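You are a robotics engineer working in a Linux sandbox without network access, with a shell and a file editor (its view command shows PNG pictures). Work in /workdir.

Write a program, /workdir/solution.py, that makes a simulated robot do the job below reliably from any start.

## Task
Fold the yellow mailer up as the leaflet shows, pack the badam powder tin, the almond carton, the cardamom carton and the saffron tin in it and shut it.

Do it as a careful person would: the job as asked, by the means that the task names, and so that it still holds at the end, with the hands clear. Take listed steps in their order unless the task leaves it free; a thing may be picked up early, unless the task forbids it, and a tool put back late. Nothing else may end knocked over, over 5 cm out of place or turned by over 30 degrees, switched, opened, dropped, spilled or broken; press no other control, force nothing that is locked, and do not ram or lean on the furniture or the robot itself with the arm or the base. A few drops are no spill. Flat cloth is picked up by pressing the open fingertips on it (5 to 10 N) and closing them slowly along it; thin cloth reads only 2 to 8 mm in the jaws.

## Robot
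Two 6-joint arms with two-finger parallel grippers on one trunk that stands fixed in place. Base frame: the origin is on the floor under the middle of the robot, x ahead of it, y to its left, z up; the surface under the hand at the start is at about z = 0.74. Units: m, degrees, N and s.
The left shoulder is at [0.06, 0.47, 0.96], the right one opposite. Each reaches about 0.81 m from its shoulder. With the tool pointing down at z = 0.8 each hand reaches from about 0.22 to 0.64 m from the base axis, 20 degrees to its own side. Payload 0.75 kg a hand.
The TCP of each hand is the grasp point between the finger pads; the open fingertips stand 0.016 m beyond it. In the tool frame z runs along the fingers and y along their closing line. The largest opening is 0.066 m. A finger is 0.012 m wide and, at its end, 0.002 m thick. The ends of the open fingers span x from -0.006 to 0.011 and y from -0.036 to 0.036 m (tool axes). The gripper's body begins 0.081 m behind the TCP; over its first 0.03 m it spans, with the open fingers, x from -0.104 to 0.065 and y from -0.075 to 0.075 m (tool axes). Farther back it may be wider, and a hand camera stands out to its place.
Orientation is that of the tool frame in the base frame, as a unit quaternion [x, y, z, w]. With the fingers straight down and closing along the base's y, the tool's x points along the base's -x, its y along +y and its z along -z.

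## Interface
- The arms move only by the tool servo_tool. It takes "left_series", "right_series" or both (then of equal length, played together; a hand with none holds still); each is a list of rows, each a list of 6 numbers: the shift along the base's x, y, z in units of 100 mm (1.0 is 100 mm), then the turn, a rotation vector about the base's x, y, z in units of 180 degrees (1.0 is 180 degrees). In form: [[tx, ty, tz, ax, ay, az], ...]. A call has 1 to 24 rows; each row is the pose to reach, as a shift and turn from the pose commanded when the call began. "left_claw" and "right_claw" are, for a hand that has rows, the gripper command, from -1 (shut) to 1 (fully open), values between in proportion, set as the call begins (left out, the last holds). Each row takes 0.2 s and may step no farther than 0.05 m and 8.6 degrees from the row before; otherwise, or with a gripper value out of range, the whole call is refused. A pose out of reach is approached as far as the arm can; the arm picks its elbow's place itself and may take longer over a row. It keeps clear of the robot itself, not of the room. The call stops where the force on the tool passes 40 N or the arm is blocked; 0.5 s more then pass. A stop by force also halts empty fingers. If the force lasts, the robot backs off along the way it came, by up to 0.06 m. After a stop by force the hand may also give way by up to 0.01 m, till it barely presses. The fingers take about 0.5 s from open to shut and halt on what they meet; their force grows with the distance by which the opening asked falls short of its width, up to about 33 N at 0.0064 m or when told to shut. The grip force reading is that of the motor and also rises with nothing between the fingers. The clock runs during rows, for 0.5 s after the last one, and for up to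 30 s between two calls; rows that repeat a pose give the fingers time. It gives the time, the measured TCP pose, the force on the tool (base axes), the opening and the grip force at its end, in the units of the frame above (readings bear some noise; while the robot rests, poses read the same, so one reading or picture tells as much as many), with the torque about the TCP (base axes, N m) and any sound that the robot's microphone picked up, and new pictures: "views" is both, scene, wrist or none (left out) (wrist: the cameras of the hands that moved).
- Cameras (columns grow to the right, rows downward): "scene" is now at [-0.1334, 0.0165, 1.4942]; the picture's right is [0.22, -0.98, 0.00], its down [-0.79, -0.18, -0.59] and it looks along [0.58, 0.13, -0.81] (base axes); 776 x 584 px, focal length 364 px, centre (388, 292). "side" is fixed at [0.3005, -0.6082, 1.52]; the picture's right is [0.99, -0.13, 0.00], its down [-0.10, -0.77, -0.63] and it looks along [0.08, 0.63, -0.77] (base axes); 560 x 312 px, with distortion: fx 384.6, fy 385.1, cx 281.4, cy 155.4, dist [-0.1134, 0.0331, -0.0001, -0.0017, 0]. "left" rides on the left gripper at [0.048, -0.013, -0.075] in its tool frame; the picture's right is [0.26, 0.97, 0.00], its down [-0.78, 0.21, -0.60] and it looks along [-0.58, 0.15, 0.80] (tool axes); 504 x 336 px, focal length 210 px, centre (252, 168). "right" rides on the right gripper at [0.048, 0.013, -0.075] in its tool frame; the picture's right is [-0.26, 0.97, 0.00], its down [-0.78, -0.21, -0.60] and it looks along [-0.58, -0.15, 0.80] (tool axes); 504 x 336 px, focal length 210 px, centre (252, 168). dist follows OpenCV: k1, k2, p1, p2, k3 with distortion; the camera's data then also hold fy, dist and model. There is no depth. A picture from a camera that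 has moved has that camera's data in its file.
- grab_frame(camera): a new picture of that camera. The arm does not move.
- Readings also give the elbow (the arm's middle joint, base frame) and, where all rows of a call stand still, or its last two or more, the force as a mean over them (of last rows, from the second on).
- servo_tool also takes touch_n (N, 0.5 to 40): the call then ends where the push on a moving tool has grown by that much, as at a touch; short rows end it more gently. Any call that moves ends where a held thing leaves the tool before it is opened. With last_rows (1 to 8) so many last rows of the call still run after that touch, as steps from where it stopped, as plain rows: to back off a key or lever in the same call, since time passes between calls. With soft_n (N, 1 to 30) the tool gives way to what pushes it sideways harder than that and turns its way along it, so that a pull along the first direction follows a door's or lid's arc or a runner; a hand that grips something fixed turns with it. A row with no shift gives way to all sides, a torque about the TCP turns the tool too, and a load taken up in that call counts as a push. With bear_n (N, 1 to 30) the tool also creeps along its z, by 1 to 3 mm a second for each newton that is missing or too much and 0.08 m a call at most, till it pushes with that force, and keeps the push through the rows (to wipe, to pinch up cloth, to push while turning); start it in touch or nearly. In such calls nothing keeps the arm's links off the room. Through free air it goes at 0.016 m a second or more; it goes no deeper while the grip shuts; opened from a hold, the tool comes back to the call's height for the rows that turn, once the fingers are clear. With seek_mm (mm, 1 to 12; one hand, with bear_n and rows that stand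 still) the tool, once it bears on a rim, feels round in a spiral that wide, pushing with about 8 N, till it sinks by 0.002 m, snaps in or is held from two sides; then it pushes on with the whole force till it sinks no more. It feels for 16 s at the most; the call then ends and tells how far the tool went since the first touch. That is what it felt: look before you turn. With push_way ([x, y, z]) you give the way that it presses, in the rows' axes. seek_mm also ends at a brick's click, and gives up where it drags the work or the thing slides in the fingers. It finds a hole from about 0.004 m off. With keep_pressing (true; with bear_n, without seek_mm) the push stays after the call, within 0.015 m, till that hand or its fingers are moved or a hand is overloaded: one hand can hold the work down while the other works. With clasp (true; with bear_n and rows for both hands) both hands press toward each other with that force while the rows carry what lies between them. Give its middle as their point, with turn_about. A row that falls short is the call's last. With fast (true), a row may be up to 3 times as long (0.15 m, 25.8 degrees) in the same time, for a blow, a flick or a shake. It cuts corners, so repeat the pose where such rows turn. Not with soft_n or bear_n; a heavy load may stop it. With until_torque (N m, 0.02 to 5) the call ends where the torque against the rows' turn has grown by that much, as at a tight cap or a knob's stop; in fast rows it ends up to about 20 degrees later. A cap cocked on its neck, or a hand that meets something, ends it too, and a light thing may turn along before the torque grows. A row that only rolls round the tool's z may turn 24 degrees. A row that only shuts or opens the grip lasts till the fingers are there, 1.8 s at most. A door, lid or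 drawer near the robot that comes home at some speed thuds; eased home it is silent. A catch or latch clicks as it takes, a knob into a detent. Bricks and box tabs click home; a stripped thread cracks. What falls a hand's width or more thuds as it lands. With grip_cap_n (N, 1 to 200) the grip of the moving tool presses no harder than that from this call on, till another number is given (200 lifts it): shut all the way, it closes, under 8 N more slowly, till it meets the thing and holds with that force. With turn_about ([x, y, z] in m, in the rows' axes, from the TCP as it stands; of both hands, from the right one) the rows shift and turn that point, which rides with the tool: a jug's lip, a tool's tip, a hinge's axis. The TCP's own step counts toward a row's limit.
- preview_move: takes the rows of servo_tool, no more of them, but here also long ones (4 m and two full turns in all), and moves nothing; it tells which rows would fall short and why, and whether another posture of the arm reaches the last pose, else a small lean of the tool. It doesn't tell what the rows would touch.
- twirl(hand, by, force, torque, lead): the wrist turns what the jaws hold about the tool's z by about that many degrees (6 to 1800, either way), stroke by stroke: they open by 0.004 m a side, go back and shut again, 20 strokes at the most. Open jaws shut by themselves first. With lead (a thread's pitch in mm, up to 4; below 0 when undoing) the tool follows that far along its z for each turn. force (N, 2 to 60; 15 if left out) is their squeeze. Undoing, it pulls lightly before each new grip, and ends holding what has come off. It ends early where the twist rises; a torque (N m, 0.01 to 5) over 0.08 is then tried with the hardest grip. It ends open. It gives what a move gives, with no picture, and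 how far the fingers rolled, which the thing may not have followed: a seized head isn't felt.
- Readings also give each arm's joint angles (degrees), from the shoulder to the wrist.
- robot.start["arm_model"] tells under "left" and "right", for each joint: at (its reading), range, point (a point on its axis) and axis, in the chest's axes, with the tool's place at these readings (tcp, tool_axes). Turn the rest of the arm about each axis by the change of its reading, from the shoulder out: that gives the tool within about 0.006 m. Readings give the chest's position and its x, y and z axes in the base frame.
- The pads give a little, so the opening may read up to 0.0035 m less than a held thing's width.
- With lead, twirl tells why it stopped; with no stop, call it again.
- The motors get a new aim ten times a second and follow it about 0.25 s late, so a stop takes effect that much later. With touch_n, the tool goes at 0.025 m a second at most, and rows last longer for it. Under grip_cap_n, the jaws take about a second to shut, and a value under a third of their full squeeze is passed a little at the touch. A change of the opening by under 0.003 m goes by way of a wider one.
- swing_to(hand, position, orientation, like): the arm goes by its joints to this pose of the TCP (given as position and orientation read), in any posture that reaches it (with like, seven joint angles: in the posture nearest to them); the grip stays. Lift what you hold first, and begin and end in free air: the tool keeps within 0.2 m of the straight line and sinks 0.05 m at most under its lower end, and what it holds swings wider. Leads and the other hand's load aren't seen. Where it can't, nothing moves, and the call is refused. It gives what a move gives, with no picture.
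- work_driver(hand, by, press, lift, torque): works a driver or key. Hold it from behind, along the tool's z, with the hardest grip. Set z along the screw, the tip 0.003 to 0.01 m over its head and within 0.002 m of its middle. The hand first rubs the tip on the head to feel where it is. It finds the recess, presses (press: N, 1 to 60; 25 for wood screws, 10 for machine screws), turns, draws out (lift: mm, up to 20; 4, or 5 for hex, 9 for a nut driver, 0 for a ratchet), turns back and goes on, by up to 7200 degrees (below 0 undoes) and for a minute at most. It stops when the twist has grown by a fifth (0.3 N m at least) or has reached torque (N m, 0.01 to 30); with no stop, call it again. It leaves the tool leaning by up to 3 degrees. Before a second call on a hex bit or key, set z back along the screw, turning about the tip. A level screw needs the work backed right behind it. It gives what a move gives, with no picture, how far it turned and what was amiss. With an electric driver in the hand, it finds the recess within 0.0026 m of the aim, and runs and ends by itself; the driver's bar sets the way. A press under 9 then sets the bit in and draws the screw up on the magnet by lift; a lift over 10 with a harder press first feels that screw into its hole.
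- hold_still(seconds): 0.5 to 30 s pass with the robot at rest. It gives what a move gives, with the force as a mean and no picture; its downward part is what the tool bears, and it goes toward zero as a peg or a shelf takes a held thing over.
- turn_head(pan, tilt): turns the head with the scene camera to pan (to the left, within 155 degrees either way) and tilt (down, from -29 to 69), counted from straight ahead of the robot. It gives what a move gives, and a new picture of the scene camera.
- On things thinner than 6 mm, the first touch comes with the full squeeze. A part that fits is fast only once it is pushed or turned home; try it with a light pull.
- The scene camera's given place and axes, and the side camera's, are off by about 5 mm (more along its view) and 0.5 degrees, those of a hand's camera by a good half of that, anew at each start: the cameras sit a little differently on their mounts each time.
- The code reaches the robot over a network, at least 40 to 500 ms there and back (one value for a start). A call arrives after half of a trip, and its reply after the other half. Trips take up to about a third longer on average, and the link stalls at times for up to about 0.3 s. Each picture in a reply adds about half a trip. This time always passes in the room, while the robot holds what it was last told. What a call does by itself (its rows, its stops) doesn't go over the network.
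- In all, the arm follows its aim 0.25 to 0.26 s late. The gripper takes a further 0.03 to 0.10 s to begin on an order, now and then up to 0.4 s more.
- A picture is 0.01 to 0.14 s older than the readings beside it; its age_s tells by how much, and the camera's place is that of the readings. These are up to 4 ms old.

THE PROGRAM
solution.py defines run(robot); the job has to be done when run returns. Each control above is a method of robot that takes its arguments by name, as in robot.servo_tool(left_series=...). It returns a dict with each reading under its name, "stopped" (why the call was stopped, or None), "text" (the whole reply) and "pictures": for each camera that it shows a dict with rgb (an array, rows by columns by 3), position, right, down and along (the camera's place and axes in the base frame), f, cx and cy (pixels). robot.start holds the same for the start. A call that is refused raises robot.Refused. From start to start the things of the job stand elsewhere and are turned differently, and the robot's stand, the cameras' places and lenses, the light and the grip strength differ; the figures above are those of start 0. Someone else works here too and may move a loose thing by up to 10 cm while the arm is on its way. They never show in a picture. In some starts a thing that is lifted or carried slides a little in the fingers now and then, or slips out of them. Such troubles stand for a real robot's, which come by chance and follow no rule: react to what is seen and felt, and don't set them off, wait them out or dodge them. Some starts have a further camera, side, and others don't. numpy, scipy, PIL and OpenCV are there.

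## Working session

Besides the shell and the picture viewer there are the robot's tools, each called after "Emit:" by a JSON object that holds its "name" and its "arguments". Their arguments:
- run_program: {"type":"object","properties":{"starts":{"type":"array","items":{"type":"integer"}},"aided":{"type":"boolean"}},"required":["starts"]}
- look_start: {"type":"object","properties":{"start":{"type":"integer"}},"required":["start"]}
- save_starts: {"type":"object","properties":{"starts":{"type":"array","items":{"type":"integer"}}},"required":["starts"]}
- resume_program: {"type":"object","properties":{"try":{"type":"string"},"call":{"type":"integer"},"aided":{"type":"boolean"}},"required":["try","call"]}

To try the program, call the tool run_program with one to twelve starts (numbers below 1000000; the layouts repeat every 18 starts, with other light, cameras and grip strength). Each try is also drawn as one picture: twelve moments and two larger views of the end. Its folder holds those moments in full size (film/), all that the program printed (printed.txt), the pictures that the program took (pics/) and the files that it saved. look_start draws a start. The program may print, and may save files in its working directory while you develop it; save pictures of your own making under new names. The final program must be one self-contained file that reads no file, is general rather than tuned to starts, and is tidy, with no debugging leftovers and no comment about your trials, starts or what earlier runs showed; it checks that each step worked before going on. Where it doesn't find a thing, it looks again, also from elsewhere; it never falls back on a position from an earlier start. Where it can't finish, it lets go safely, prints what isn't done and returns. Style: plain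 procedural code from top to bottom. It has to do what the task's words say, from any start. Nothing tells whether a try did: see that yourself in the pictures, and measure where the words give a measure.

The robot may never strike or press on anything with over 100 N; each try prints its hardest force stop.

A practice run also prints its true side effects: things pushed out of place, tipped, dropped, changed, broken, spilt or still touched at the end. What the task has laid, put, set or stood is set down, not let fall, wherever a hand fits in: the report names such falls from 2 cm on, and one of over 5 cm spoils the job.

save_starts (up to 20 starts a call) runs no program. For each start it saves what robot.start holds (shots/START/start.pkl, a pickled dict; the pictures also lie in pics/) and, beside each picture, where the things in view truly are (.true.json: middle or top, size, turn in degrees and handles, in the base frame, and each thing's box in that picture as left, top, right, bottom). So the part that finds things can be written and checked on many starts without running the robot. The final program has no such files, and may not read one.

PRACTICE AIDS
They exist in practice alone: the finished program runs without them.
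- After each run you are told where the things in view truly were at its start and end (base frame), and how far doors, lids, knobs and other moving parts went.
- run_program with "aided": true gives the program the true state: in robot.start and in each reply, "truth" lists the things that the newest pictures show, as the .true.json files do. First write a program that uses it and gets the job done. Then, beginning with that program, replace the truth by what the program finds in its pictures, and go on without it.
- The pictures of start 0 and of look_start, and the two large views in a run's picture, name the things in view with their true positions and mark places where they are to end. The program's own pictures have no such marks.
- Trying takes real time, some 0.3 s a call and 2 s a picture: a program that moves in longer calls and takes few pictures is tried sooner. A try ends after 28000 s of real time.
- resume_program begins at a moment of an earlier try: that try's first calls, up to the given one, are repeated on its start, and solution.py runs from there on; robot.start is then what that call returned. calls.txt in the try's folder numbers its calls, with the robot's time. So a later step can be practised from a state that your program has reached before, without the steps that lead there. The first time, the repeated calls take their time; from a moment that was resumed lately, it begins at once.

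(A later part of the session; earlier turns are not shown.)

Emit:
{"name": "run_program", "arguments": {"starts": [800,801,802,803,804,805,806,807,808,809,816,813]}}

```text
start 800: the program ran to its end; ended at 1404 s after 479 calls; force stops 0; side effects: none; picture: runs/102_start800/film.png
truly, at the start (base frame, m): yellow mailer middle [0.35, 0.03, 0.741], turned -64.0 degrees; badam powder tin middle [0.306, 0.319, 0.753], turned -25.0 degrees; yellow mailer inside top [0.353, 0.032, 0.743], turned -64.0 degrees; almond carton middle [0.435, 0.316, 0.75], turned -34.0 degrees; cardamom carton middle [0.294, -0.233, 0.749], turned 90.0 degrees; saffron tin middle [0.635, -0.343, 0.748], turned -105.0 degrees; yellow mailer right front ear middle [0.321, -0.134, 0.741], turned to -0.0 degrees (shut 90.0, open 0.0); yellow mailer right outer wall middle [0.411, -0.096, 0.741], turned to 0.0 degrees (shut 90.0, open 0.0); yellow mailer right wall top middle [0.426, -0.128, 0.741], turned to 0.0 degrees (shut 90.0, open 0.0); yellow mailer right inner wall middle [0.441, -0.158, 0.741], turned to 0.0 degrees (shut 90.0, open 0.0); yellow mailer front wall middle [0.262, -0.013, 0.741], turned to 0.0 degrees (shut 90.0, open 0.0); yellow mailer right back ear middle [0.496, -0.049, 0.741], turned to 0.0 degrees (shut 90.0, open 0.0); yellow mailer left outer wall middle [0.289, 0.156, 0.741], turned to 0.0 degrees (shut 90.0, open 0.0); yellow mailer left wall top middle [0.274, 0.187, 0.741], turned to 0.0 degrees (shut 90.0, open 0.0); yellow mailer left back ear middle [0.378, 0.193, 0.741], turned to 0.0 degrees (shut 90.0, open 0.0); yellow mailer left inner wall middle [0.259, 0.218, 0.741], turned to 0.0 degrees (shut 90.0, open 0.0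)
truly, at the end (base frame, m): yellow mailer middle [0.442, 0.002, 0.741], turned -90.0 degrees; badam powder tin middle [0.47, -0.051, 0.756], turned -82.0 degrees; yellow mailer inside top [0.446, 0.002, 0.743], turned -90.0 degrees; almond carton middle [0.448, 0.063, 0.753], turned -5.0 degrees; cardamom carton middle [0.446, 0.007, 0.752], turned 0.0 degrees; saffron tin middle [0.413, -0.044, 0.751], turned -46.0 degrees; yellow mailer left wall top middle [0.443, 0.107, 0.804], turned to 92.4 degrees (shut 90.0, open 0.0); yellow mailer right wall top middle [0.441, -0.103, 0.804], turned to 94.0 degrees (shut 90.0, open 0.0); yellow mailer left outer wall middle [0.443, 0.11, 0.773], turned to 89.6 degrees (shut 90.0, open 0.0); yellow mailer right outer wall middle [0.441, -0.107, 0.773], turned to 89.6 degrees (shut 90.0, open 0.0); yellow mailer left lid wing middle [0.442, 0.1, 0.779], turned to 88.5 degrees (shut 90.0, open 0.0); yellow mailer left front ear middle [0.405, 0.107, 0.773], turned to 89.6 degrees (shut 90.0, open 0.0); yellow mailer right front ear middle [0.403, -0.103, 0.773], turned to 89.6 degrees (shut 90.0, open 0.0); yellow mailer left inner wall middle [0.443, 0.104, 0.773], turned to 87.4 degrees (shut 90.0, open 0.0); yellow mailer right lid wing middle [0.441, -0.096, 0.779], turned to 88.9 degrees (shut 90.0, open 0.0); yellow mailer right inner wall middle [0.441, -0.1, 0.773], turned to 85.4 degrees (shut 90.0, open 0.0)
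truly, parts that move: yellow mailer right front ear turns from 90 (shut) to 0 (open) degrees: -0 at the start, -30.1 to 141.5 on the way, 89.6 at the end; yellow mailer right outer wall turns from 90 (shut) to 0 (open) degrees: 0 at the start, -2.4 to 90.4 on the way, 89.6 at the end; yellow mailer right wall top turns from 90 (shut) to 0 (open) degrees: 0 at the start, -0.3 to 99.6 on the way, 94 at the end; yellow mailer right inner wall turns from 90 (shut) to 0 (open) degrees: 0 at the start, 0 to 110.4 on the way, 85.4 at the end; yellow mailer front wall turns from 90 (shut) to 0 (open) degrees: 0 at the start, 0 to 147.5 on the way, 87.7 at the end; yellow mailer right back ear turns from 90 (shut) to 0 (open) degrees: 0 at the start, -8 to 133 on the way, 89.6 at the end; yellow mailer left outer wall turns from 90 (shut) to 0 (open) degrees: 0 at the start, -8.8 to 93.3 on the way, 89.6 at the end; yellow mailer left wall top turns from 90 (shut) to 0 (open) degrees: 0 at the start, -0.9 to 99.3 on the way, 92.4 at the end
The mailer is folded, packed and shut.

start 801: the program ran to its end; ended at 1261 s after 448 calls; force stops 0; side effects: none; picture: runs/102_start801/film.png
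truly, at the start (base frame, m): yellow mailer middle [0.303, -0.085, 0.741], turned -73.0 degrees; badam powder tin middle [0.275, 0.242, 0.753], turned 80.0 degrees; yellow mailer inside top [0.307, -0.084, 0.743], turned -73.0 degrees; almond carton middle [0.499, 0.194, 0.75], turned 113.0 degrees; cardamom carton middle [0.509, -0.418, 0.749], turned 3.0 degrees; saffron tin middle [0.336, -0.393, 0.748], turned -109.0 degrees; yellow mailer left back ear middle [0.355, 0.072, 0.741], turned to 0.0 degrees (shut 90.0, open 0.0); yellow mailer left outer wall middle [0.261, 0.048, 0.741], turned to 0.0 degrees (shut 90.0, open 0.0); yellow mailer left wall top middle [0.25, 0.082, 0.741], turned to 0.0 degrees (shut 90.0, open 0.0); yellow mailer back wall middle [0.397, -0.056, 0.741], turned to -0.0 degrees (shut 90.0, open 0.0); yellow mailer left lid wing middle [0.454, 0.089, 0.741], turned to 0.0 degrees (shut 90.0, open 0.0); yellow mailer left inner wall middle [0.24, 0.114, 0.741], turned to 0.0 degrees (shut 90.0, open 0.0); yellow mailer lid middle [0.488, -0.027, 0.741], turned to -0.0 degrees (shut 90.0, open 0.0); yellow mailer left front ear middle [0.17, 0.014, 0.741], turned to -0.0 degrees (shut 90.0, open 0.0); yellow mailer right inner wall middle [0.366, -0.285, 0.741], turned to 0.0 degrees (shut 90.0, open 0.0); yellow mailer right wall top middle [0.355, -0.252, 0.741], turned to 0.0 degrees (shut 90.0, open 0.0)
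truly, at the end (base frame, m): yellow mailer middle [0.44, 0.0, 0.741], turned -90.0 degrees; badam powder tin middle [0.468, -0.051, 0.756], turned 21.0 degrees; yellow mailer inside top [0.444, 0.001, 0.743], turned -90.0 degrees; almond carton middle [0.442, 0.059, 0.753], turned -5.0 degrees; cardamom carton middle [0.443, 0.003, 0.752], turned 179.0 degrees; saffron tin middle [0.408, -0.048, 0.751], turned 59.0 degrees; yellow mailer left wall top middle [0.439, 0.106, 0.804], turned to 93.8 degrees (shut 90.0, open 0.0); yellow mailer right wall top middle [0.44, -0.105, 0.804], turned to 93.2 degrees (shut 90.0, open 0.0); yellow mailer left outer wall middle [0.439, 0.109, 0.773], turned to 89.6 degrees (shut 90.0, open 0.0); yellow mailer right outer wall middle [0.44, -0.108, 0.773], turned to 89.6 degrees (shut 90.0, open 0.0); yellow mailer left lid wing middle [0.439, 0.098, 0.779], turned to 88.9 degrees (shut 90.0, open 0.0); yellow mailer left front ear middle [0.401, 0.105, 0.773], turned to 89.6 degrees (shut 90.0, open 0.0); yellow mailer left inner wall middle [0.439, 0.102, 0.773], turned to 85.7 degrees (shut 90.0, open 0.0); yellow mailer right front ear middle [0.402, -0.105, 0.773], turned to 89.6 degrees (shut 90.0, open 0.0); yellow mailer right lid wing middle [0.44, -0.097, 0.779], turned to 88.9 degrees (shut 90.0, open 0.0); yellow mailer right inner wall middle [0.44, -0.101, 0.773], turned to 86.2 degrees (shut 90.0, open 0.0)
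truly, parts that move: yellow mailer left back ear turns from 90 (shut) to 0 (open) degrees: 0 at the start, -22.2 to 132.3 on the way, 89.6 at the end; yellow mailer left outer wall turns from 90 (shut) to 0 (open) degrees: 0 at the start, -9.4 to 93.3 on the way, 89.6 at the end; yellow mailer left wall top turns from 90 (shut) to 0 (open) degrees: 0 at the start, -1 to 99.5 on the way, 93.8 at the end; yellow mailer back wall turns from 90 (shut) to 0 (open) degrees: -0 at the start, -0 to 100.3 on the way, 86.1 at the end; yellow mailer left lid wing turns from 90 (shut) to 0 (open) degrees: 0 at the start, -0.6 to 90.1 on the way, 88.9 at the end; yellow mailer left inner wall turns from 90 (shut) to 0 (open) degrees: 0 at the start, -0.2 to 108.6 on the way, 85.7 at the end; yellow mailer lid turns from 90 (shut) to 0 (open) degrees: -0 at the start, -0.7 to 90.9 on the way, 90.8 at the end; yellow mailer left front ear turns from 90 (shut) to 0 (open) degrees: -0 at the start, -30.4 to 140.6 on the way, 89.6 at the end
The mailer is folded, packed and shut.

start 802: the program ran to its end; ended at 1273 s after 452 calls; force stops 0; side effects: none; picture: runs/102_start802/film.png
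truly, at the start (base frame, m): yellow mailer middle [0.301, -0.082, 0.741], turned -97.0 degrees; badam powder tin middle [0.623, 0.135, 0.753], turned 163.0 degrees; yellow mailer inside top [0.305, -0.082, 0.743], turned -97.0 degrees; almond carton middle [0.458, 0.22, 0.75], turned -21.0 degrees; cardamom carton middle [0.579, -0.295, 0.749], turned 50.0 degrees; saffron tin middle [0.421, -0.409, 0.748], turned 83.0 degrees; yellow mailer right back ear middle [0.382, -0.227, 0.741], turned to 0.0 degrees (shut 90.0, open 0.0); yellow mailer right wall top middle [0.281, -0.255, 0.741], turned to 0.0 degrees (shut 90.0, open 0.0); yellow mailer right outer wall middle [0.285, -0.221, 0.741], turned to 0.0 degrees (shut 90.0, open 0.0); yellow mailer right inner wall middle [0.277, -0.289, 0.741], turned to 0.0 degrees (shut 90.0, open 0.0); yellow mailer right lid wing middle [0.482, -0.224, 0.741], turned to 0.0 degrees (shut 90.0, open 0.0); yellow mailer left outer wall middle [0.317, 0.058, 0.741], turned to 0.0 degrees (shut 90.0, open 0.0); yellow mailer left wall top middle [0.321, 0.092, 0.741], turned to 0.0 degrees (shut 90.0, open 0.0); yellow mailer left inner wall middle [0.325, 0.126, 0.741], turned to 0.0 degrees (shut 90.0, open 0.0); yellow mailer left back ear middle [0.412, 0.041, 0.741], turned to 0.0 degrees (shut 90.0, open 0.0); yellow mailer back wall middle [0.399, -0.093, 0.741], turned to -0.0 degrees (shut 90.0, open 0.0)
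truly, at the end (base frame, m): yellow mailer middle [0.437, 0.003, 0.741], turned -90.0 degrees; badam powder tin middle [0.469, -0.049, 0.756], turned 113.0 degrees; yellow mailer inside top [0.441, 0.003, 0.743], turned -90.0 degrees; almond carton middle [0.441, 0.062, 0.753], turned -6.0 degrees; cardamom carton middle [0.44, 0.006, 0.752], turned -2.0 degrees; saffron tin middle [0.408, -0.044, 0.751], turned 143.0 degrees; yellow mailer left wall top middle [0.437, 0.108, 0.804], turned to 92.8 degrees (shut 90.0, open 0.0); yellow mailer right wall top middle [0.437, -0.103, 0.804], turned to 94.1 degrees (shut 90.0, open 0.0); yellow mailer left outer wall middle [0.437, 0.111, 0.773], turned to 89.6 degrees (shut 90.0, open 0.0); yellow mailer right outer wall middle [0.437, -0.106, 0.773], turned to 89.6 degrees (shut 90.0, open 0.0); yellow mailer left lid wing middle [0.437, 0.1, 0.779], turned to 88.8 degrees (shut 90.0, open 0.0); yellow mailer left front ear middle [0.4, 0.108, 0.772], turned to 89.6 degrees (shut 90.0, open 0.0); yellow mailer left inner wall middle [0.437, 0.104, 0.773], turned to 86.8 degrees (shut 90.0, open 0.0); yellow mailer right front ear middle [0.4, -0.103, 0.772], turned to 89.6 degrees (shut 90.0, open 0.0); yellow mailer right lid wing middle [0.437, -0.095, 0.779], turned to 88.4 degrees (shut 90.0, open 0.0); yellow mailer right inner wall middle [0.437, -0.099, 0.773], turned to 85.9 degrees (shut 90.0, open 0.0)
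truly, parts that move: yellow mailer right back ear turns from 90 (shut) to 0 (open) degrees: 0 at the start, -7.1 to 132.4 on the way, 89.6 at the end; yellow mailer right wall top turns from 90 (shut) to 0 (open) degrees: 0 at the start, -1.1 to 99.6 on the way, 94.1 at the end; yellow mailer right outer wall turns from 90 (shut) to 0 (open) degrees: 0 at the start, -2.9 to 90.4 on the way, 89.6 at the end; yellow mailer right inner wall turns from 90 (shut) to 0 (open) degrees: 0 at the start, -0.6 to 110.4 on the way, 85.9 at the end; yellow mailer right lid wing turns from 90 (shut) to 0 (open) degrees: 0 at the start, -3.9 to 92.1 on the way, 88.4 at the end; yellow mailer left outer wall turns from 90 (shut) to 0 (open) degrees: 0 at the start, -2.1 to 94 on the way, 89.6 at the end; yellow mailer left wall top turns from 90 (shut) to 0 (open) degrees: 0 at the start, -0.9 to 99.6 on the way, 92.8 at the end; yellow mailer left inner wall turns from 90 (shut) to 0 (open) degrees: 0 at the start, -0.2 to 109 on the way, 86.8 at the end
The mailer is folded, packed and shut.

start 803: the program ran to its end; ended at 1298 s after 452 calls; force stops 0; side effects: none; picture: runs/102_start803/film.png
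truly, at the start (base frame, m): yellow mailer middle [0.315, -0.056, 0.741], turned -74.0 degrees; badam powder tin middle [0.356, 0.249, 0.753], turned -62.0 degrees; yellow mailer inside top [0.319, -0.054, 0.743], turned -74.0 degrees; almond carton middle [0.504, 0.233, 0.75], turned 94.0 degrees; cardamom carton middle [0.509, -0.289, 0.749], turned -153.0 degrees; saffron tin middle [0.37, -0.375, 0.748], turned 129.0 degrees; yellow mailer left back ear middle [0.372, 0.1, 0.741], turned to 0.0 degrees (shut 90.0, open 0.0); yellow mailer left outer wall middle [0.277, 0.079, 0.741], turned to 0.0 degrees (shut 90.0, open 0.0); yellow mailer left wall top middle [0.268, 0.113, 0.741], turned to 0.0 degrees (shut 90.0, open 0.0); yellow mailer left inner wall middle [0.259, 0.146, 0.741], turned to 0.0 degrees (shut 90.0, open 0.0); yellow mailer left lid wing middle [0.471, 0.113, 0.741], turned to 0.0 degrees (shut 90.0, open 0.0); yellow mailer back wall middle [0.41, -0.029, 0.741], turned to -0.0 degrees (shut 90.0, open 0.0); yellow mailer right wall top middle [0.362, -0.224, 0.741], turned to 0.0 degrees (shut 90.0, open 0.0); yellow mailer right outer wall middle [0.353, -0.19, 0.741], turned to 0.0 degrees (shut 90.0, open 0.0); yellow mailer right inner wall middle [0.372, -0.257, 0.741], turned to 0.0 degrees (shut 90.0, open 0.0); yellow mailer left front ear middle [0.186, 0.048, 0.741], turned to -0.0 degrees (shut 90.0, open 0.0)
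truly, at the end (base frame, m): yellow mailer middle [0.445, -0.007, 0.741], turned -90.0 degrees; badam powder tin middle [0.475, -0.06, 0.756], turned -122.0 degrees; yellow mailer inside top [0.449, -0.007, 0.743], turned -90.0 degrees; almond carton middle [0.454, 0.052, 0.753], turned 173.0 degrees; cardamom carton middle [0.45, -0.002, 0.752], turned -3.0 degrees; saffron tin middle [0.418, -0.052, 0.751], turned -171.0 degrees; yellow mailer right wall top middle [0.446, -0.112, 0.804], turned to 94.3 degrees (shut 90.0, open 0.0); yellow mailer left wall top middle [0.445, 0.099, 0.804], turned to 92.9 degrees (shut 90.0, open 0.0); yellow mailer right outer wall middle [0.446, -0.115, 0.773], turned to 89.6 degrees (shut 90.0, open 0.0); yellow mailer left outer wall middle [0.445, 0.102, 0.773], turned to 89.6 degrees (shut 90.0, open 0.0); yellow mailer right front ear middle [0.408, -0.112, 0.773], turned to 89.6 degrees (shut 90.0, open 0.0); yellow mailer right lid wing middle [0.445, -0.104, 0.779], turned to 88.7 degrees (shut 90.0, open 0.0); yellow mailer right inner wall middle [0.446, -0.108, 0.773], turned to 85.3 degrees (shut 90.0, open 0.0); yellow mailer left front ear middle [0.408, 0.098, 0.773], turned to 89.6 degrees (shut 90.0, open 0.0); yellow mailer left lid wing middle [0.445, 0.091, 0.779], turned to 88.5 degrees (shut 90.0, open 0.0); yellow mailer left inner wall middle [0.445, 0.095, 0.773], turned to 87.0 degrees (shut 90.0, open 0.0)
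truly, parts that move: yellow mailer left back ear turns from 90 (shut) to 0 (open) degrees: 0 at the start, -21.1 to 130.5 on the way, 89.5 at the end; yellow mailer left outer wall turns from 90 (shut) to 0 (open) degrees: 0 at the start, -9.4 to 92.8 on the way, 89.6 at the end; yellow mailer left wall top turns from 90 (shut) to 0 (open) degrees: 0 at the start, -0.9 to 99.4 on the way, 92.9 at the end; yellow mailer left inner wall turns from 90 (shut) to 0 (open) degrees: 0 at the start, 0 to 110.1 on the way, 87 at the end; yellow mailer left lid wing turns from 90 (shut) to 0 (open) degrees: 0 at the start, -0.4 to 90.3 on the way, 88.5 at the end; yellow mailer back wall turns from 90 (shut) to 0 (open) degrees: -0 at the start, -0 to 101 on the way, 86 at the end; yellow mailer right wall top turns from 90 (shut) to 0 (open) degrees: 0 at the start, -0.4 to 99.6 on the way, 94.3 at the end; yellow mailer right outer wall turns from 90 (shut) to 0 (open) degrees: 0 at the start, -2.6 to 90.4 on the way, 89.6 at the end
The mailer is folded, packed and shut.

start 804: the program ran to its end; ended at 1337 s after 423 calls; force stops 0; side effects: none; picture: runs/102_start804/film.png
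truly, at the start (base frame, m): yellow mailer middle [0.319, 0.048, 0.741], turned -99.0 degrees; badam powder tin middle [0.33, 0.346, 0.753], turned -143.0 degrees; yellow mailer inside top [0.323, 0.047, 0.743], turned -99.0 degrees; almond carton middle [0.553, 0.246, 0.75], turned 149.0 degrees; cardamom carton middle [0.538, -0.277, 0.749], turned 51.0 degrees; saffron tin middle [0.346, -0.323, 0.748], turned -17.0 degrees; yellow mailer right back ear middle [0.393, -0.101, 0.741], turned to 0.0 degrees (shut 90.0, open 0.0); yellow mailer right inner wall middle [0.285, -0.159, 0.741], turned to 0.0 degrees (shut 90.0, open 0.0); yellow mailer right wall top middle [0.291, -0.125, 0.741], turned to 0.0 degrees (shut 90.0, open 0.0); yellow mailer right outer wall middle [0.297, -0.09, 0.741], turned to 0.0 degrees (shut 90.0, open 0.0); yellow mailer right lid wing middle [0.493, -0.103, 0.741], turned to 0.0 degrees (shut 90.0, open 0.0); yellow mailer left outer wall middle [0.342, 0.186, 0.741], turned to 0.0 degrees (shut 90.0, open 0.0); yellow mailer left wall top middle [0.348, 0.22, 0.741], turned to 0.0 degrees (shut 90.0, open 0.0); yellow mailer left inner wall middle [0.354, 0.254, 0.741], turned to 0.0 degrees (shut 90.0, open 0.0); yellow mailer left back ear middle [0.437, 0.165, 0.741], turned to 0.0 degrees (shut 90.0, open 0.0); yellow mailer left front ear middle [0.246, 0.197, 0.741], turned to -0.0 degrees (shut 90.0, open 0.0)
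truly, at the end (base frame, m): yellow mailer middle [0.433, 0.001, 0.741], turned -90.0 degrees; badam powder tin middle [0.461, -0.053, 0.756], turned 165.0 degrees; almond carton middle [0.437, 0.061, 0.753], turned 173.0 degrees; cardamom carton middle [0.435, 0.004, 0.752], turned 179.0 degrees; saffron tin middle [0.4, -0.046, 0.751], turned 42.0 degrees; yellow mailer left wall top middle [0.434, 0.106, 0.804], turned to 92.6 degrees (shut 90.0, open 0.0); yellow mailer right wall top middle [0.432, -0.104, 0.804], turned to 94.1 degrees (shut 90.0, open 0.0); yellow mailer left outer wall middle [0.434, 0.11, 0.773], turned to 89.6 degrees (shut 90.0, open 0.0); yellow mailer right outer wall middle [0.432, -0.107, 0.773], turned to 89.6 degrees (shut 90.0, open 0.0); yellow mailer left lid wing middle [0.433, 0.099, 0.779], turned to 88.8 degrees (shut 90.0, open 0.0); yellow mailer left front ear middle [0.397, 0.107, 0.772], turned to 89.6 degrees (shut 90.0, open 0.0); yellow mailer left inner wall middle [0.434, 0.103, 0.773], turned to 87.0 degrees (shut 90.0, open 0.0); yellow mailer right lid wing middle [0.432, -0.096, 0.779], turned to 88.8 degrees (shut 90.0, open 0.0); yellow mailer right front ear middle [0.395, -0.104, 0.772], turned to 89.6 degrees (shut 90.0, open 0.0); yellow mailer right inner wall middle [0.432, -0.1, 0.773], turned to 85.4 degrees (shut 90.0, open 0.0); yellow mailer left back ear middle [0.47, 0.106, 0.771], turned to 89.6 degrees (shut 90.0, open 0.0)
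truly, parts that move: yellow mailer right back ear turns from 90 (shut) to 0 (open) degrees: 0 at the start, -7.1 to 130.9 on the way, 89.6 at the end; yellow mailer right inner wall turns from 90 (shut) to 0 (open) degrees: 0 at the start, 0 to 110.3 on the way, 85.4 at the end; yellow mailer right wall top turns from 90 (shut) to 0 (open) degrees: 0 at the start, -0.1 to 99 on the way, 94.1 at the end; yellow mailer right outer wall turns from 90 (shut) to 0 (open) degrees: 0 at the start, -2.5 to 90.4 on the way, 89.6 at the end; yellow mailer right lid wing turns from 90 (shut) to 0 (open) degrees: 0 at the start, -3.4 to 91.6 on the way, 88.8 at the end; yellow mailer left outer wall turns from 90 (shut) to 0 (open) degrees: 0 at the start, -1.4 to 93.9 on the way, 89.6 at the end; yellow mailer left wall top turns from 90 (shut) to 0 (open) degrees: 0 at the start, -0.7 to 99.2 on the way, 92.6 at the end; yellow mailer left inner wall turns from 90 (shut) to 0 (open) degrees: 0 at the start, 0 to 110.3 on the way, 87 at the end
The mailer is folded, packed and shut.

start 805: the program ran to its end; ended at 1288 s after 441 calls; force stops 0; side effects: none; picture: runs/102_start805/film.png
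truly, at the start (base frame, m): yellow mailer middle [0.322, -0.011, 0.741], turned -83.0 degrees; badam powder tin middle [0.375, 0.282, 0.753], turned 122.0 degrees; yellow mailer inside top [0.326, -0.011, 0.743], turned -83.0 degrees; almond carton middle [0.599, 0.228, 0.75], turned 6.0 degrees; cardamom carton middle [0.347, -0.328, 0.749], turned 124.0 degrees; saffron tin middle [0.517, -0.237, 0.748], turned -144.0 degrees; yellow mailer left wall top middle [0.299, 0.162, 0.741], turned to 0.0 degrees (shut 90.0, open 0.0); yellow mailer left outer wall middle [0.304, 0.128, 0.741], turned to 0.0 degrees (shut 90.0, open 0.0); yellow mailer left inner wall middle [0.295, 0.196, 0.741], turned to 0.0 degrees (shut 90.0, open 0.0); yellow mailer right outer wall middle [0.34, -0.15, 0.741], turned to 0.0 degrees (shut 90.0, open 0.0); yellow mailer right wall top middle [0.345, -0.184, 0.741], turned to 0.0 degrees (shut 90.0, open 0.0); yellow mailer left back ear middle [0.4, 0.135, 0.741], turned to 0.0 degrees (shut 90.0, open 0.0); yellow mailer right front ear middle [0.244, -0.157, 0.741], turned to -0.0 degrees (shut 90.0, open 0.0); yellow mailer right inner wall middle [0.349, -0.218, 0.741], turned to 0.0 degrees (shut 90.0, open 0.0); yellow mailer right back ear middle [0.435, -0.132, 0.741], turned to 0.0 degrees (shut 90.0, open 0.0); yellow mailer left front ear middle [0.208, 0.11, 0.741], turned to -0.0 degrees (shut 90.0, open 0.0)
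truly, at the end (base frame, m): yellow mailer middle [0.424, 0.003, 0.741], turned -90.0 degrees; badam powder tin middle [0.449, -0.053, 0.756], turned 69.0 degrees; yellow mailer inside top [0.428, 0.003, 0.743], turned -90.0 degrees; almond carton middle [0.426, 0.064, 0.753], turned -4.0 degrees; cardamom carton middle [0.424, 0.005, 0.752], turned 179.0 degrees; saffron tin middle [0.393, -0.047, 0.751], turned -98.0 degrees; yellow mailer right wall top middle [0.424, -0.102, 0.804], turned to 94.3 degrees (shut 90.0, open 0.0); yellow mailer left wall top middle [0.423, 0.109, 0.805], turned to 88.5 degrees (shut 90.0, open 0.0); yellow mailer right outer wall middle [0.424, -0.105, 0.773], turned to 89.6 degrees (shut 90.0, open 0.0); yellow mailer left outer wall middle [0.423, 0.112, 0.773], turned to 89.6 degrees (shut 90.0, open 0.0); yellow mailer right lid wing middle [0.424, -0.094, 0.779], turned to 88.3 degrees (shut 90.0, open 0.0); yellow mailer right inner wall middle [0.424, -0.098, 0.773], turned to 85.8 degrees (shut 90.0, open 0.0); yellow mailer right front ear middle [0.387, -0.102, 0.773], turned to 89.6 degrees (shut 90.0, open 0.0); yellow mailer left lid wing middle [0.423, 0.101, 0.779], turned to 88.8 degrees (shut 90.0, open 0.0); yellow mailer left inner wall middle [0.423, 0.105, 0.774], turned to 91.0 degrees (shut 90.0, open 0.0); yellow mailer left front ear middle [0.386, 0.108, 0.773], turned to 89.6 degrees (shut 90.0, open 0.0)
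truly, parts that move: yellow mailer left wall top turns from 90 (shut) to 0 (open) degrees: 0 at the start, -0.8 to 99.2 on the way, 88.5 at the end; yellow mailer left outer wall turns from 90 (shut) to 0 (open) degrees: 0 at the start, -2.1 to 93.2 on the way, 89.6 at the end; yellow mailer left inner wall turns from 90 (shut) to 0 (open) degrees: 0 at the start, 0 to 111.7 on the way, 91 at the end; yellow mailer right outer wall turns from 90 (shut) to 0 (open) degrees: 0 at the start, -3.8 to 90.4 on the way, 89.6 at the end; yellow mailer right wall top turns from 90 (shut) to 0 (open) degrees: 0 at the start, -0.6 to 99.5 on the way, 94.3 at the end; yellow mailer left back ear turns from 90 (shut) to 0 (open) degrees: 0 at the start, -22 to 131.6 on the way, 89.5 at the end; yellow mailer right front ear turns from 90 (shut) to 0 (open) degrees: -0 at the start, -35.5 to 140.2 on the way, 89.6 at the end; yellow mailer right inner wall turns from 90 (shut) to 0 (open) degrees: 0 at the start, -0.2 to 107.4 on the way, 85.8 at the end
The mailer is folded, packed and shut.

start 806: the program ran to its end; ended at 1332 s after 431 calls; force stops 0; side effects: none; picture: runs/102_start806/film.png
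truly, at the start (base frame, m): yellow mailer middle [0.339, 0.005, 0.741], turned -64.0 degrees; badam powder tin middle [0.575, 0.305, 0.753], turned -108.0 degrees; yellow mailer inside top [0.343, 0.007, 0.743], turned -64.0 degrees; almond carton middle [0.371, 0.324, 0.75], turned -172.0 degrees; cardamom carton middle [0.521, -0.273, 0.749], turned 70.0 degrees; saffron tin middle [0.432, -0.308, 0.748], turned -47.0 degrees; yellow mailer right front ear middle [0.312, -0.158, 0.741], turned to -0.0 degrees (shut 90.0, open 0.0); yellow mailer right outer wall middle [0.401, -0.12, 0.741], turned to 0.0 degrees (shut 90.0, open 0.0); yellow mailer right wall top middle [0.417, -0.151, 0.741], turned to 0.0 degrees (shut 90.0, open 0.0); yellow mailer right inner wall middle [0.432, -0.182, 0.741], turned to 0.0 degrees (shut 90.0, open 0.0); yellow mailer left wall top middle [0.261, 0.162, 0.741], turned to 0.0 degrees (shut 90.0, open 0.0); yellow mailer front wall middle [0.251, -0.038, 0.741], turned to 0.0 degrees (shut 90.0, open 0.0); yellow mailer left outer wall middle [0.277, 0.131, 0.741], turned to 0.0 degrees (shut 90.0, open 0.0); yellow mailer left back ear middle [0.366, 0.169, 0.741], turned to 0.0 degrees (shut 90.0, open 0.0); yellow mailer left inner wall middle [0.246, 0.193, 0.741], turned to 0.0 degrees (shut 90.0, open 0.0); yellow mailer right back ear middle [0.486, -0.072, 0.741], turned to 0.0 degrees (shut 90.0, open 0.0)
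truly, at the end (base frame, m): yellow mailer middle [0.435, 0.003, 0.741], turned -88.0 degrees; badam powder tin middle [0.463, -0.049, 0.756], turned -146.0 degrees; almond carton middle [0.436, 0.067, 0.753], turned -5.0 degrees; cardamom carton middle [0.437, 0.01, 0.752], turned 2.0 degrees; saffron tin middle [0.408, -0.043, 0.751], turned 15.0 degrees; yellow mailer right wall top middle [0.439, -0.102, 0.804], turned to 94.0 degrees (shut 90.0, open 0.0); yellow mailer left wall top middle [0.431, 0.108, 0.804], turned to 92.3 degrees (shut 90.0, open 0.0); yellow mailer right outer wall middle [0.439, -0.105, 0.773], turned to 89.6 degrees (shut 90.0, open 0.0); yellow mailer left outer wall middle [0.431, 0.112, 0.773], turned to 89.6 degrees (shut 90.0, open 0.0); yellow mailer right lid wing middle [0.44, -0.094, 0.779], turned to 88.4 degrees (shut 90.0, open 0.0); yellow mailer right inner wall middle [0.439, -0.098, 0.773], turned to 85.9 degrees (shut 90.0, open 0.0); yellow mailer left lid wing middle [0.433, 0.101, 0.779], turned to 88.7 degrees (shut 90.0, open 0.0); yellow mailer left inner wall middle [0.432, 0.105, 0.773], turned to 87.3 degrees (shut 90.0, open 0.0); yellow mailer left front ear middle [0.394, 0.107, 0.772], turned to 89.6 degrees (shut 90.0, open 0.0); yellow mailer right back ear middle [0.476, -0.101, 0.772], turned to 89.6 degrees (shut 90.0, open 0.0); yellow mailer left back ear middle [0.468, 0.11, 0.772], turned to 89.6 degrees (shut 90.0, open 0.0)
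truly, parts that move: yellow mailer right front ear turns from 90 (shut) to 0 (open) degrees: -0 at the start, -27 to 140.5 on the way, 89.6 at the end; yellow mailer right outer wall turns from 90 (shut) to 0 (open) degrees: 0 at the start, -2.9 to 90.4 on the way, 89.6 at the end; yellow mailer right wall top turns from 90 (shut) to 0 (open) degrees: 0 at the start, -0.3 to 99.6 on the way, 94 at the end; yellow mailer right inner wall turns from 90 (shut) to 0 (open) degrees: 0 at the start, 0 to 110.2 on the way, 85.9 at the end; yellow mailer left wall top turns from 90 (shut) to 0 (open) degrees: 0 at the start, -0.8 to 99.4 on the way, 92.3 at the end; yellow mailer front wall turns from 90 (shut) to 0 (open) degrees: 0 at the start, 0 to 146.1 on the way, 89.3 at the end; yellow mailer left outer wall turns from 90 (shut) to 0 (open) degrees: 0 at the start, -8.5 to 94.1 on the way, 89.6 at the end; yellow mailer left back ear turns from 90 (shut) to 0 (open) degrees: 0 at the start, -18.3 to 129.8 on the way, 89.6 at the end
The mailer is folded, packed and shut.

start 807: the program ran to its end; ended at 1312 s after 449 calls; force stops 0; side effects: none; picture: runs/102_start807/film.png
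truly, at the start (base frame, m): yellow mailer middle [0.311, -0.006, 0.741], turned -69.0 degrees; badam powder tin middle [0.264, 0.335, 0.753], turned 123.0 degrees; yellow mailer inside top [0.314, -0.005, 0.743], turned -69.0 degrees; almond carton middle [0.445, 0.293, 0.75], turned -65.0 degrees; cardamom carton middle [0.252, -0.267, 0.749], turned 162.0 degrees; saffron tin middle [0.508, -0.212, 0.748], turned 41.0 degrees; yellow mailer right outer wall middle [0.361, -0.137, 0.741], turned to 0.0 degrees (shut 90.0, open 0.0); yellow mailer right wall top middle [0.374, -0.169, 0.741], turned to 0.0 degrees (shut 90.0, open 0.0); yellow mailer right front ear middle [0.269, -0.167, 0.741], turned to -0.0 degrees (shut 90.0, open 0.0); yellow mailer right back ear middle [0.449, -0.097, 0.741], turned to 0.0 degrees (shut 90.0, open 0.0); yellow mailer right inner wall middle [0.386, -0.201, 0.741], turned to 0.0 degrees (shut 90.0, open 0.0); yellow mailer front wall middle [0.219, -0.041, 0.741], turned to 0.0 degrees (shut 90.0, open 0.0); yellow mailer back wall middle [0.402, 0.029, 0.741], turned to -0.0 degrees (shut 90.0, open 0.0); yellow mailer left lid wing middle [0.45, 0.177, 0.741], turned to 0.0 degrees (shut 90.0, open 0.0); yellow mailer left back ear middle [0.353, 0.155, 0.741], turned to 0.0 degrees (shut 90.0, open 0.0); yellow mailer right lid wing middle [0.537, -0.048, 0.741], turned to 0.0 degrees (shut 90.0, open 0.0)
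truly, at the end (base frame, m): yellow mailer middle [0.428, 0.007, 0.741], turned -90.0 degrees; badam powder tin middle [0.449, -0.049, 0.756], turned 4.0 degrees; yellow mailer inside top [0.432, 0.007, 0.743], turned -90.0 degrees; almond carton middle [0.432, 0.069, 0.753], turned 171.0 degrees; yellow mailer left wall top middle [0.429, 0.113, 0.804], turned to 92.1 degrees (shut 90.0, open 0.0); yellow mailer right wall top middle [0.427, -0.098, 0.804], turned to 94.1 degrees (shut 90.0, open 0.0); yellow mailer left outer wall middle [0.429, 0.116, 0.773], turned to 89.6 degrees (shut 90.0, open 0.0); yellow mailer right outer wall middle [0.427, -0.101, 0.773], turned to 89.6 degrees (shut 90.0, open 0.0); yellow mailer left lid wing middle [0.428, 0.105, 0.779], turned to 88.3 degrees (shut 90.0, open 0.0); yellow mailer right lid wing middle [0.427, -0.09, 0.779], turned to 88.4 degrees (shut 90.0, open 0.0); yellow mailer left inner wall middle [0.429, 0.109, 0.773], turned to 87.9 degrees (shut 90.0, open 0.0); yellow mailer right inner wall middle [0.427, -0.094, 0.773], turned to 85.9 degrees (shut 90.0, open 0.0); yellow mailer left front ear middle [0.391, 0.113, 0.772], turned to 89.6 degrees (shut 90.0, open 0.0); yellow mailer left back ear middle [0.464, 0.112, 0.771], turned to 89.6 degrees (shut 90.0, open 0.0); yellow mailer right back ear middle [0.463, -0.098, 0.771], turned to 89.6 degrees (shut 90.0, open 0.0); yellow mailer lid middle [0.428, 0.007, 0.802], turned to 90.8 degrees (shut 90.0, open 0.0)
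truly, parts that move: yellow mailer right outer wall turns from 90 (shut) to 0 (open) degrees: 0 at the start, -2.2 to 90.4 on the way, 89.6 at the end; yellow mailer right wall top turns from 90 (shut) to 0 (open) degrees: 0 at the start, 0 to 99.5 on the way, 94.1 at the end; yellow mailer right front ear turns from 90 (shut) to 0 (open) degrees: -0 at the start, -28.3 to 141 on the way, 89.6 at the end; yellow mailer right back ear turns from 90 (shut) to 0 (open) degrees: 0 at the start, -8 to 134.4 on the way, 89.6 at the end; yellow mailer right inner wall turns from 90 (shut) to 0 (open) degrees: 0 at the start, -0.1 to 110.7 on the way, 85.9 at the end; yellow mailer front wall turns from 90 (shut) to 0 (open) degrees: 0 at the start, 0 to 147.2 on the way, 88.8 at the end; yellow mailer back wall turns from 90 (shut) to 0 (open) degrees: -0 at the start, -0 to 100.6 on the way, 85.5 at the end; yellow mailer left lid wing turns from 90 (shut) to 0 (open) degrees: 0 at the start, -0.7 to 91.2 on the way, 88.3 at the end
The mailer is folded, packed and shut.

start 808: the program ran to its end; ended at 1181 s after 405 calls; force stops 0; side effects: none; picture: runs/102_start808/film.png
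truly, at the start (base frame, m): yellow mailer middle [0.331, 0.026, 0.741], turned -68.0 degrees; badam powder tin middle [0.35, 0.29, 0.753], turned 107.0 degrees; yellow mailer inside top [0.335, 0.028, 0.743], turned -68.0 degrees; almond carton middle [0.537, 0.329, 0.75], turned -40.0 degrees; cardamom carton middle [0.512, -0.318, 0.749], turned -51.0 degrees; saffron tin middle [0.263, -0.301, 0.748], turned 75.0 degrees; yellow mailer left back ear middle [0.37, 0.188, 0.741], turned to 0.0 degrees (shut 90.0, open 0.0); yellow mailer left wall top middle [0.265, 0.189, 0.741], turned to 0.0 degrees (shut 90.0, open 0.0); yellow mailer left outer wall middle [0.278, 0.156, 0.741], turned to 0.0 degrees (shut 90.0, open 0.0); yellow mailer left lid wing middle [0.467, 0.212, 0.741], turned to 0.0 degrees (shut 90.0, open 0.0); yellow mailer left inner wall middle [0.252, 0.22, 0.741], turned to 0.0 degrees (shut 90.0, open 0.0); yellow mailer back wall middle [0.422, 0.063, 0.741], turned to -0.0 degrees (shut 90.0, open 0.0); yellow mailer right front ear middle [0.292, -0.135, 0.741], turned to -0.0 degrees (shut 90.0, open 0.0); yellow mailer right wall top middle [0.396, -0.136, 0.741], turned to 0.0 degrees (shut 90.0, open 0.0); yellow mailer right outer wall middle [0.383, -0.103, 0.741], turned to 0.0 degrees (shut 90.0, open 0.0); yellow mailer right inner wall middle [0.409, -0.168, 0.741], turned to 0.0 degrees (shut 90.0, open 0.0)
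truly, at the end (base frame, m): yellow mailer middle [0.442, -0.001, 0.741], turned -89.0 degrees; badam powder tin middle [0.473, -0.051, 0.756], turned 55.0 degrees; almond carton middle [0.443, 0.058, 0.753], turned 175.0 degrees; cardamom carton middle [0.445, 0.003, 0.752], turned 1.0 degrees; saffron tin middle [0.414, -0.049, 0.751], turned -103.0 degrees; yellow mailer left wall top middle [0.44, 0.104, 0.804], turned to 92.6 degrees (shut 90.0, open 0.0); yellow mailer right wall top middle [0.445, -0.106, 0.804], turned to 94.0 degrees (shut 90.0, open 0.0); yellow mailer left outer wall middle [0.44, 0.107, 0.773], turned to 89.6 degrees (shut 90.0, open 0.0); yellow mailer right outer wall middle [0.445, -0.11, 0.773], turned to 89.6 degrees (shut 90.0, open 0.0); yellow mailer left lid wing middle [0.439, 0.097, 0.779], turned to 88.5 degrees (shut 90.0, open 0.0); yellow mailer left front ear middle [0.403, 0.103, 0.772], turned to 89.6 degrees (shut 90.0, open 0.0); yellow mailer left inner wall middle [0.44, 0.101, 0.773], turned to 87.3 degrees (shut 90.0, open 0.0); yellow mailer right lid wing middle [0.444, -0.099, 0.779], turned to 88.8 degrees (shut 90.0, open 0.0); yellow mailer right inner wall middle [0.445, -0.103, 0.773], turned to 85.6 degrees (shut 90.0, open 0.0); yellow mailer left back ear middle [0.476, 0.105, 0.771], turned to 89.6 degrees (shut 90.0, open 0.0); yellow mailer right back ear middle [0.481, -0.105, 0.771], turned to 89.6 degrees (shut 90.0, open 0.0)
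truly, parts that move: yellow mailer left back ear turns from 90 (shut) to 0 (open) degrees: 0 at the start, -19.9 to 130.8 on the way, 89.6 at the end; yellow mailer left wall top turns from 90 (shut) to 0 (open) degrees: 0 at the start, -0.8 to 99.3 on the way, 92.6 at the end; yellow mailer left outer wall turns from 90 (shut) to 0 (open) degrees: 0 at the start, -9.3 to 93.4 on the way, 89.6 at the end; yellow mailer left lid wing turns from 90 (shut) to 0 (open) degrees: 0 at the start, -0.7 to 91.3 on the way, 88.5 at the end; yellow mailer left inner wall turns from 90 (shut) to 0 (open) degrees: 0 at the start, -0.1 to 111.6 on the way, 87.3 at the end; yellow mailer back wall turns from 90 (shut) to 0 (open) degrees: -0 at the start, -0 to 100.5 on the way, 85.4 at the end; yellow mailer right front ear turns from 90 (shut) to 0 (open) degrees: -0 at the start, -31.1 to 141.5 on the way, 89.6 at the end; yellow mailer right wall top turns from 90 (shut) to 0 (open) degrees: 0 at the start, -0.8 to 99.1 on the way, 94 at the end
The mailer is folded, packed and shut.

start 809: the program ran to its end; ended at 1246 s after 406 calls; force stops 0; side effects: none; picture: runs/102_start809/film.png
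truly, at the start (base frame, m): yellow mailer middle [0.321, -0.003, 0.741], turned -98.0 degrees; badam powder tin middle [0.38, 0.342, 0.753], turned 95.0 degrees; yellow mailer inside top [0.325, -0.004, 0.743], turned -98.0 degrees; almond carton middle [0.575, 0.343, 0.75], turned 0.0 degrees; cardamom carton middle [0.383, -0.333, 0.749], turned 102.0 degrees; saffron tin middle [0.276, -0.314, 0.748], turned -88.0 degrees; yellow mailer left outer wall middle [0.341, 0.135, 0.741], turned to 0.0 degrees (shut 90.0, open 0.0); yellow mailer left wall top middle [0.346, 0.17, 0.741], turned to 0.0 degrees (shut 90.0, open 0.0); yellow mailer left inner wall middle [0.351, 0.204, 0.741], turned to 0.0 degrees (shut 90.0, open 0.0); yellow mailer left front ear middle [0.245, 0.144, 0.741], turned to -0.0 degrees (shut 90.0, open 0.0); yellow mailer left back ear middle [0.436, 0.116, 0.741], turned to 0.0 degrees (shut 90.0, open 0.0); yellow mailer front wall middle [0.224, 0.011, 0.741], turned to 0.0 degrees (shut 90.0, open 0.0); yellow mailer back wall middle [0.418, -0.018, 0.741], turned to -0.0 degrees (shut 90.0, open 0.0); yellow mailer right outer wall middle [0.301, -0.142, 0.741], turned to 0.0 degrees (shut 90.0, open 0.0); yellow mailer right front ear middle [0.206, -0.123, 0.741], turned to -0.0 degrees (shut 90.0, open 0.0); yellow mailer right wall top middle [0.296, -0.176, 0.741], turned to 0.0 degrees (shut 90.0, open 0.0)
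truly, at the end (base frame, m): yellow mailer middle [0.441, -0.002, 0.741], turned -90.0 degrees; badam powder tin middle [0.47, -0.055, 0.756], turned 39.0 degrees; yellow mailer inside top [0.445, -0.002, 0.743], turned -90.0 degrees; almond carton middle [0.445, 0.057, 0.753], turned -6.0 degrees; cardamom carton middle [0.444, 0.001, 0.752], turned 179.0 degrees; saffron tin middle [0.41, -0.05, 0.751], turned 3.0 degrees; yellow mailer left wall top middle [0.44, 0.103, 0.804], turned to 91.3 degrees (shut 90.0, open 0.0); yellow mailer right wall top middle [0.441, -0.107, 0.804], turned to 94.0 degrees (shut 90.0, open 0.0); yellow mailer left outer wall middle [0.44, 0.107, 0.773], turned to 89.6 degrees (shut 90.0, open 0.0); yellow mailer right outer wall middle [0.441, -0.11, 0.773], turned to 89.6 degrees (shut 90.0, open 0.0); yellow mailer left lid wing middle [0.44, 0.096, 0.779], turned to 88.5 degrees (shut 90.0, open 0.0); yellow mailer left front ear middle [0.402, 0.103, 0.773], turned to 89.6 degrees (shut 90.0, open 0.0); yellow mailer left inner wall middle [0.44, 0.1, 0.773], turned to 88.5 degrees (shut 90.0, open 0.0); yellow mailer right front ear middle [0.403, -0.107, 0.773], turned to 89.6 degrees (shut 90.0, open 0.0); yellow mailer right lid wing middle [0.441, -0.1, 0.779], turned to 88.6 degrees (shut 90.0, open 0.0); yellow mailer right inner wall middle [0.441, -0.104, 0.773], turned to 85.8 degrees (shut 90.0, open 0.0)
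truly, parts that move: yellow mailer left outer wall turns from 90 (shut) to 0 (open) degrees: 0 at the start, -2.1 to 93.2 on the way, 89.6 at the end; yellow mailer left wall top turns from 90 (shut) to 0 (open) degrees: 0 at the start, -0.7 to 98.9 on the way, 91.3 at the end; yellow mailer left inner wall turns from 90 (shut) to 0 (open) degrees: 0 at the start, 0 to 109.7 on the way, 88.5 at the end; yellow mailer left front ear turns from 90 (shut) to 0 (open) degrees: -0 at the start, -31.4 to 141.2 on the way, 89.6 at the end; yellow mailer left back ear turns from 90 (shut) to 0 (open) degrees: 0 at the start, -18.1 to 131.8 on the way, 89.5 at the end; yellow mailer front wall turns from 90 (shut) to 0 (open) degrees: 0 at the start, 0 to 147.8 on the way, 87.6 at the end; yellow mailer back wall turns from 90 (shut) to 0 (open) degrees: -0 at the start, -0 to 100.4 on the way, 85.4 at the end; yellow mailer right outer wall turns from 90 (shut) to 0 (open) degrees: 0 at the start, -1.6 to 90.4 on the way, 89.6 at the end
The mailer is folded, packed and shut.

start 816: the program ran to its end; ended at 1295 s after 453 calls; force stops 0; side effects: none; picture: runs/102_start816/film.png
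truly, at the start (base frame, m): yellow mailer middle [0.31, -0.021, 0.741], turned -79.0 degrees; badam powder tin middle [0.255, 0.283, 0.753], turned -114.0 degrees; yellow mailer inside top [0.314, -0.02, 0.743], turned -79.0 degrees; almond carton middle [0.404, 0.254, 0.75], turned -47.0 degrees; cardamom carton middle [0.474, -0.194, 0.749], turned -117.0 degrees; saffron tin middle [0.357, -0.337, 0.748], turned -53.0 degrees; yellow mailer left wall top middle [0.277, 0.151, 0.741], turned to 0.0 degrees (shut 90.0, open 0.0); yellow mailer left outer wall middle [0.284, 0.116, 0.741], turned to 0.0 degrees (shut 90.0, open 0.0); yellow mailer left inner wall middle [0.271, 0.184, 0.741], turned to 0.0 degrees (shut 90.0, open 0.0); yellow mailer left back ear middle [0.38, 0.13, 0.741], turned to 0.0 degrees (shut 90.0, open 0.0); yellow mailer right front ear middle [0.241, -0.172, 0.741], turned to -0.0 degrees (shut 90.0, open 0.0); yellow mailer right outer wall middle [0.337, -0.158, 0.741], turned to 0.0 degrees (shut 90.0, open 0.0); yellow mailer front wall middle [0.214, -0.04, 0.741], turned to 0.0 degrees (shut 90.0, open 0.0); yellow mailer left front ear middle [0.19, 0.093, 0.741], turned to -0.0 degrees (shut 90.0, open 0.0); yellow mailer right wall top middle [0.344, -0.193, 0.741], turned to 0.0 degrees (shut 90.0, open 0.0); yellow mailer left lid wing middle [0.48, 0.135, 0.741], turned to 0.0 degrees (shut 90.0, open 0.0)
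truly, at the end (base frame, m): yellow mailer middle [0.433, 0.002, 0.741], turned -89.0 degrees; badam powder tin middle [0.461, -0.049, 0.756], turned 166.0 degrees; yellow mailer inside top [0.437, 0.002, 0.743], turned -89.0 degrees; almond carton middle [0.436, 0.062, 0.753], turned 174.0 degrees; cardamom carton middle [0.434, 0.007, 0.752], turned 179.0 degrees; saffron tin middle [0.404, -0.043, 0.751], turned 8.0 degrees; yellow mailer left wall top middle [0.432, 0.108, 0.804], turned to 92.8 degrees (shut 90.0, open 0.0); yellow mailer right wall top middle [0.434, -0.103, 0.804], turned to 94.1 degrees (shut 90.0, open 0.0); yellow mailer left outer wall middle [0.432, 0.111, 0.773], turned to 89.6 degrees (shut 90.0, open 0.0); yellow mailer right outer wall middle [0.434, -0.106, 0.773], turned to 89.6 degrees (shut 90.0, open 0.0); yellow mailer left lid wing middle [0.432, 0.1, 0.779], turned to 89.0 degrees (shut 90.0, open 0.0); yellow mailer left front ear middle [0.395, 0.107, 0.772], turned to 89.6 degrees (shut 90.0, open 0.0); yellow mailer left inner wall middle [0.432, 0.104, 0.773], turned to 86.6 degrees (shut 90.0, open 0.0); yellow mailer right front ear middle [0.397, -0.103, 0.772], turned to 89.6 degrees (shut 90.0, open 0.0); yellow mailer right lid wing middle [0.434, -0.095, 0.779], turned to 88.7 degrees (shut 90.0, open 0.0); yellow mailer right inner wall middle [0.434, -0.099, 0.773], turned to 85.6 degrees (shut 90.0, open 0.0)
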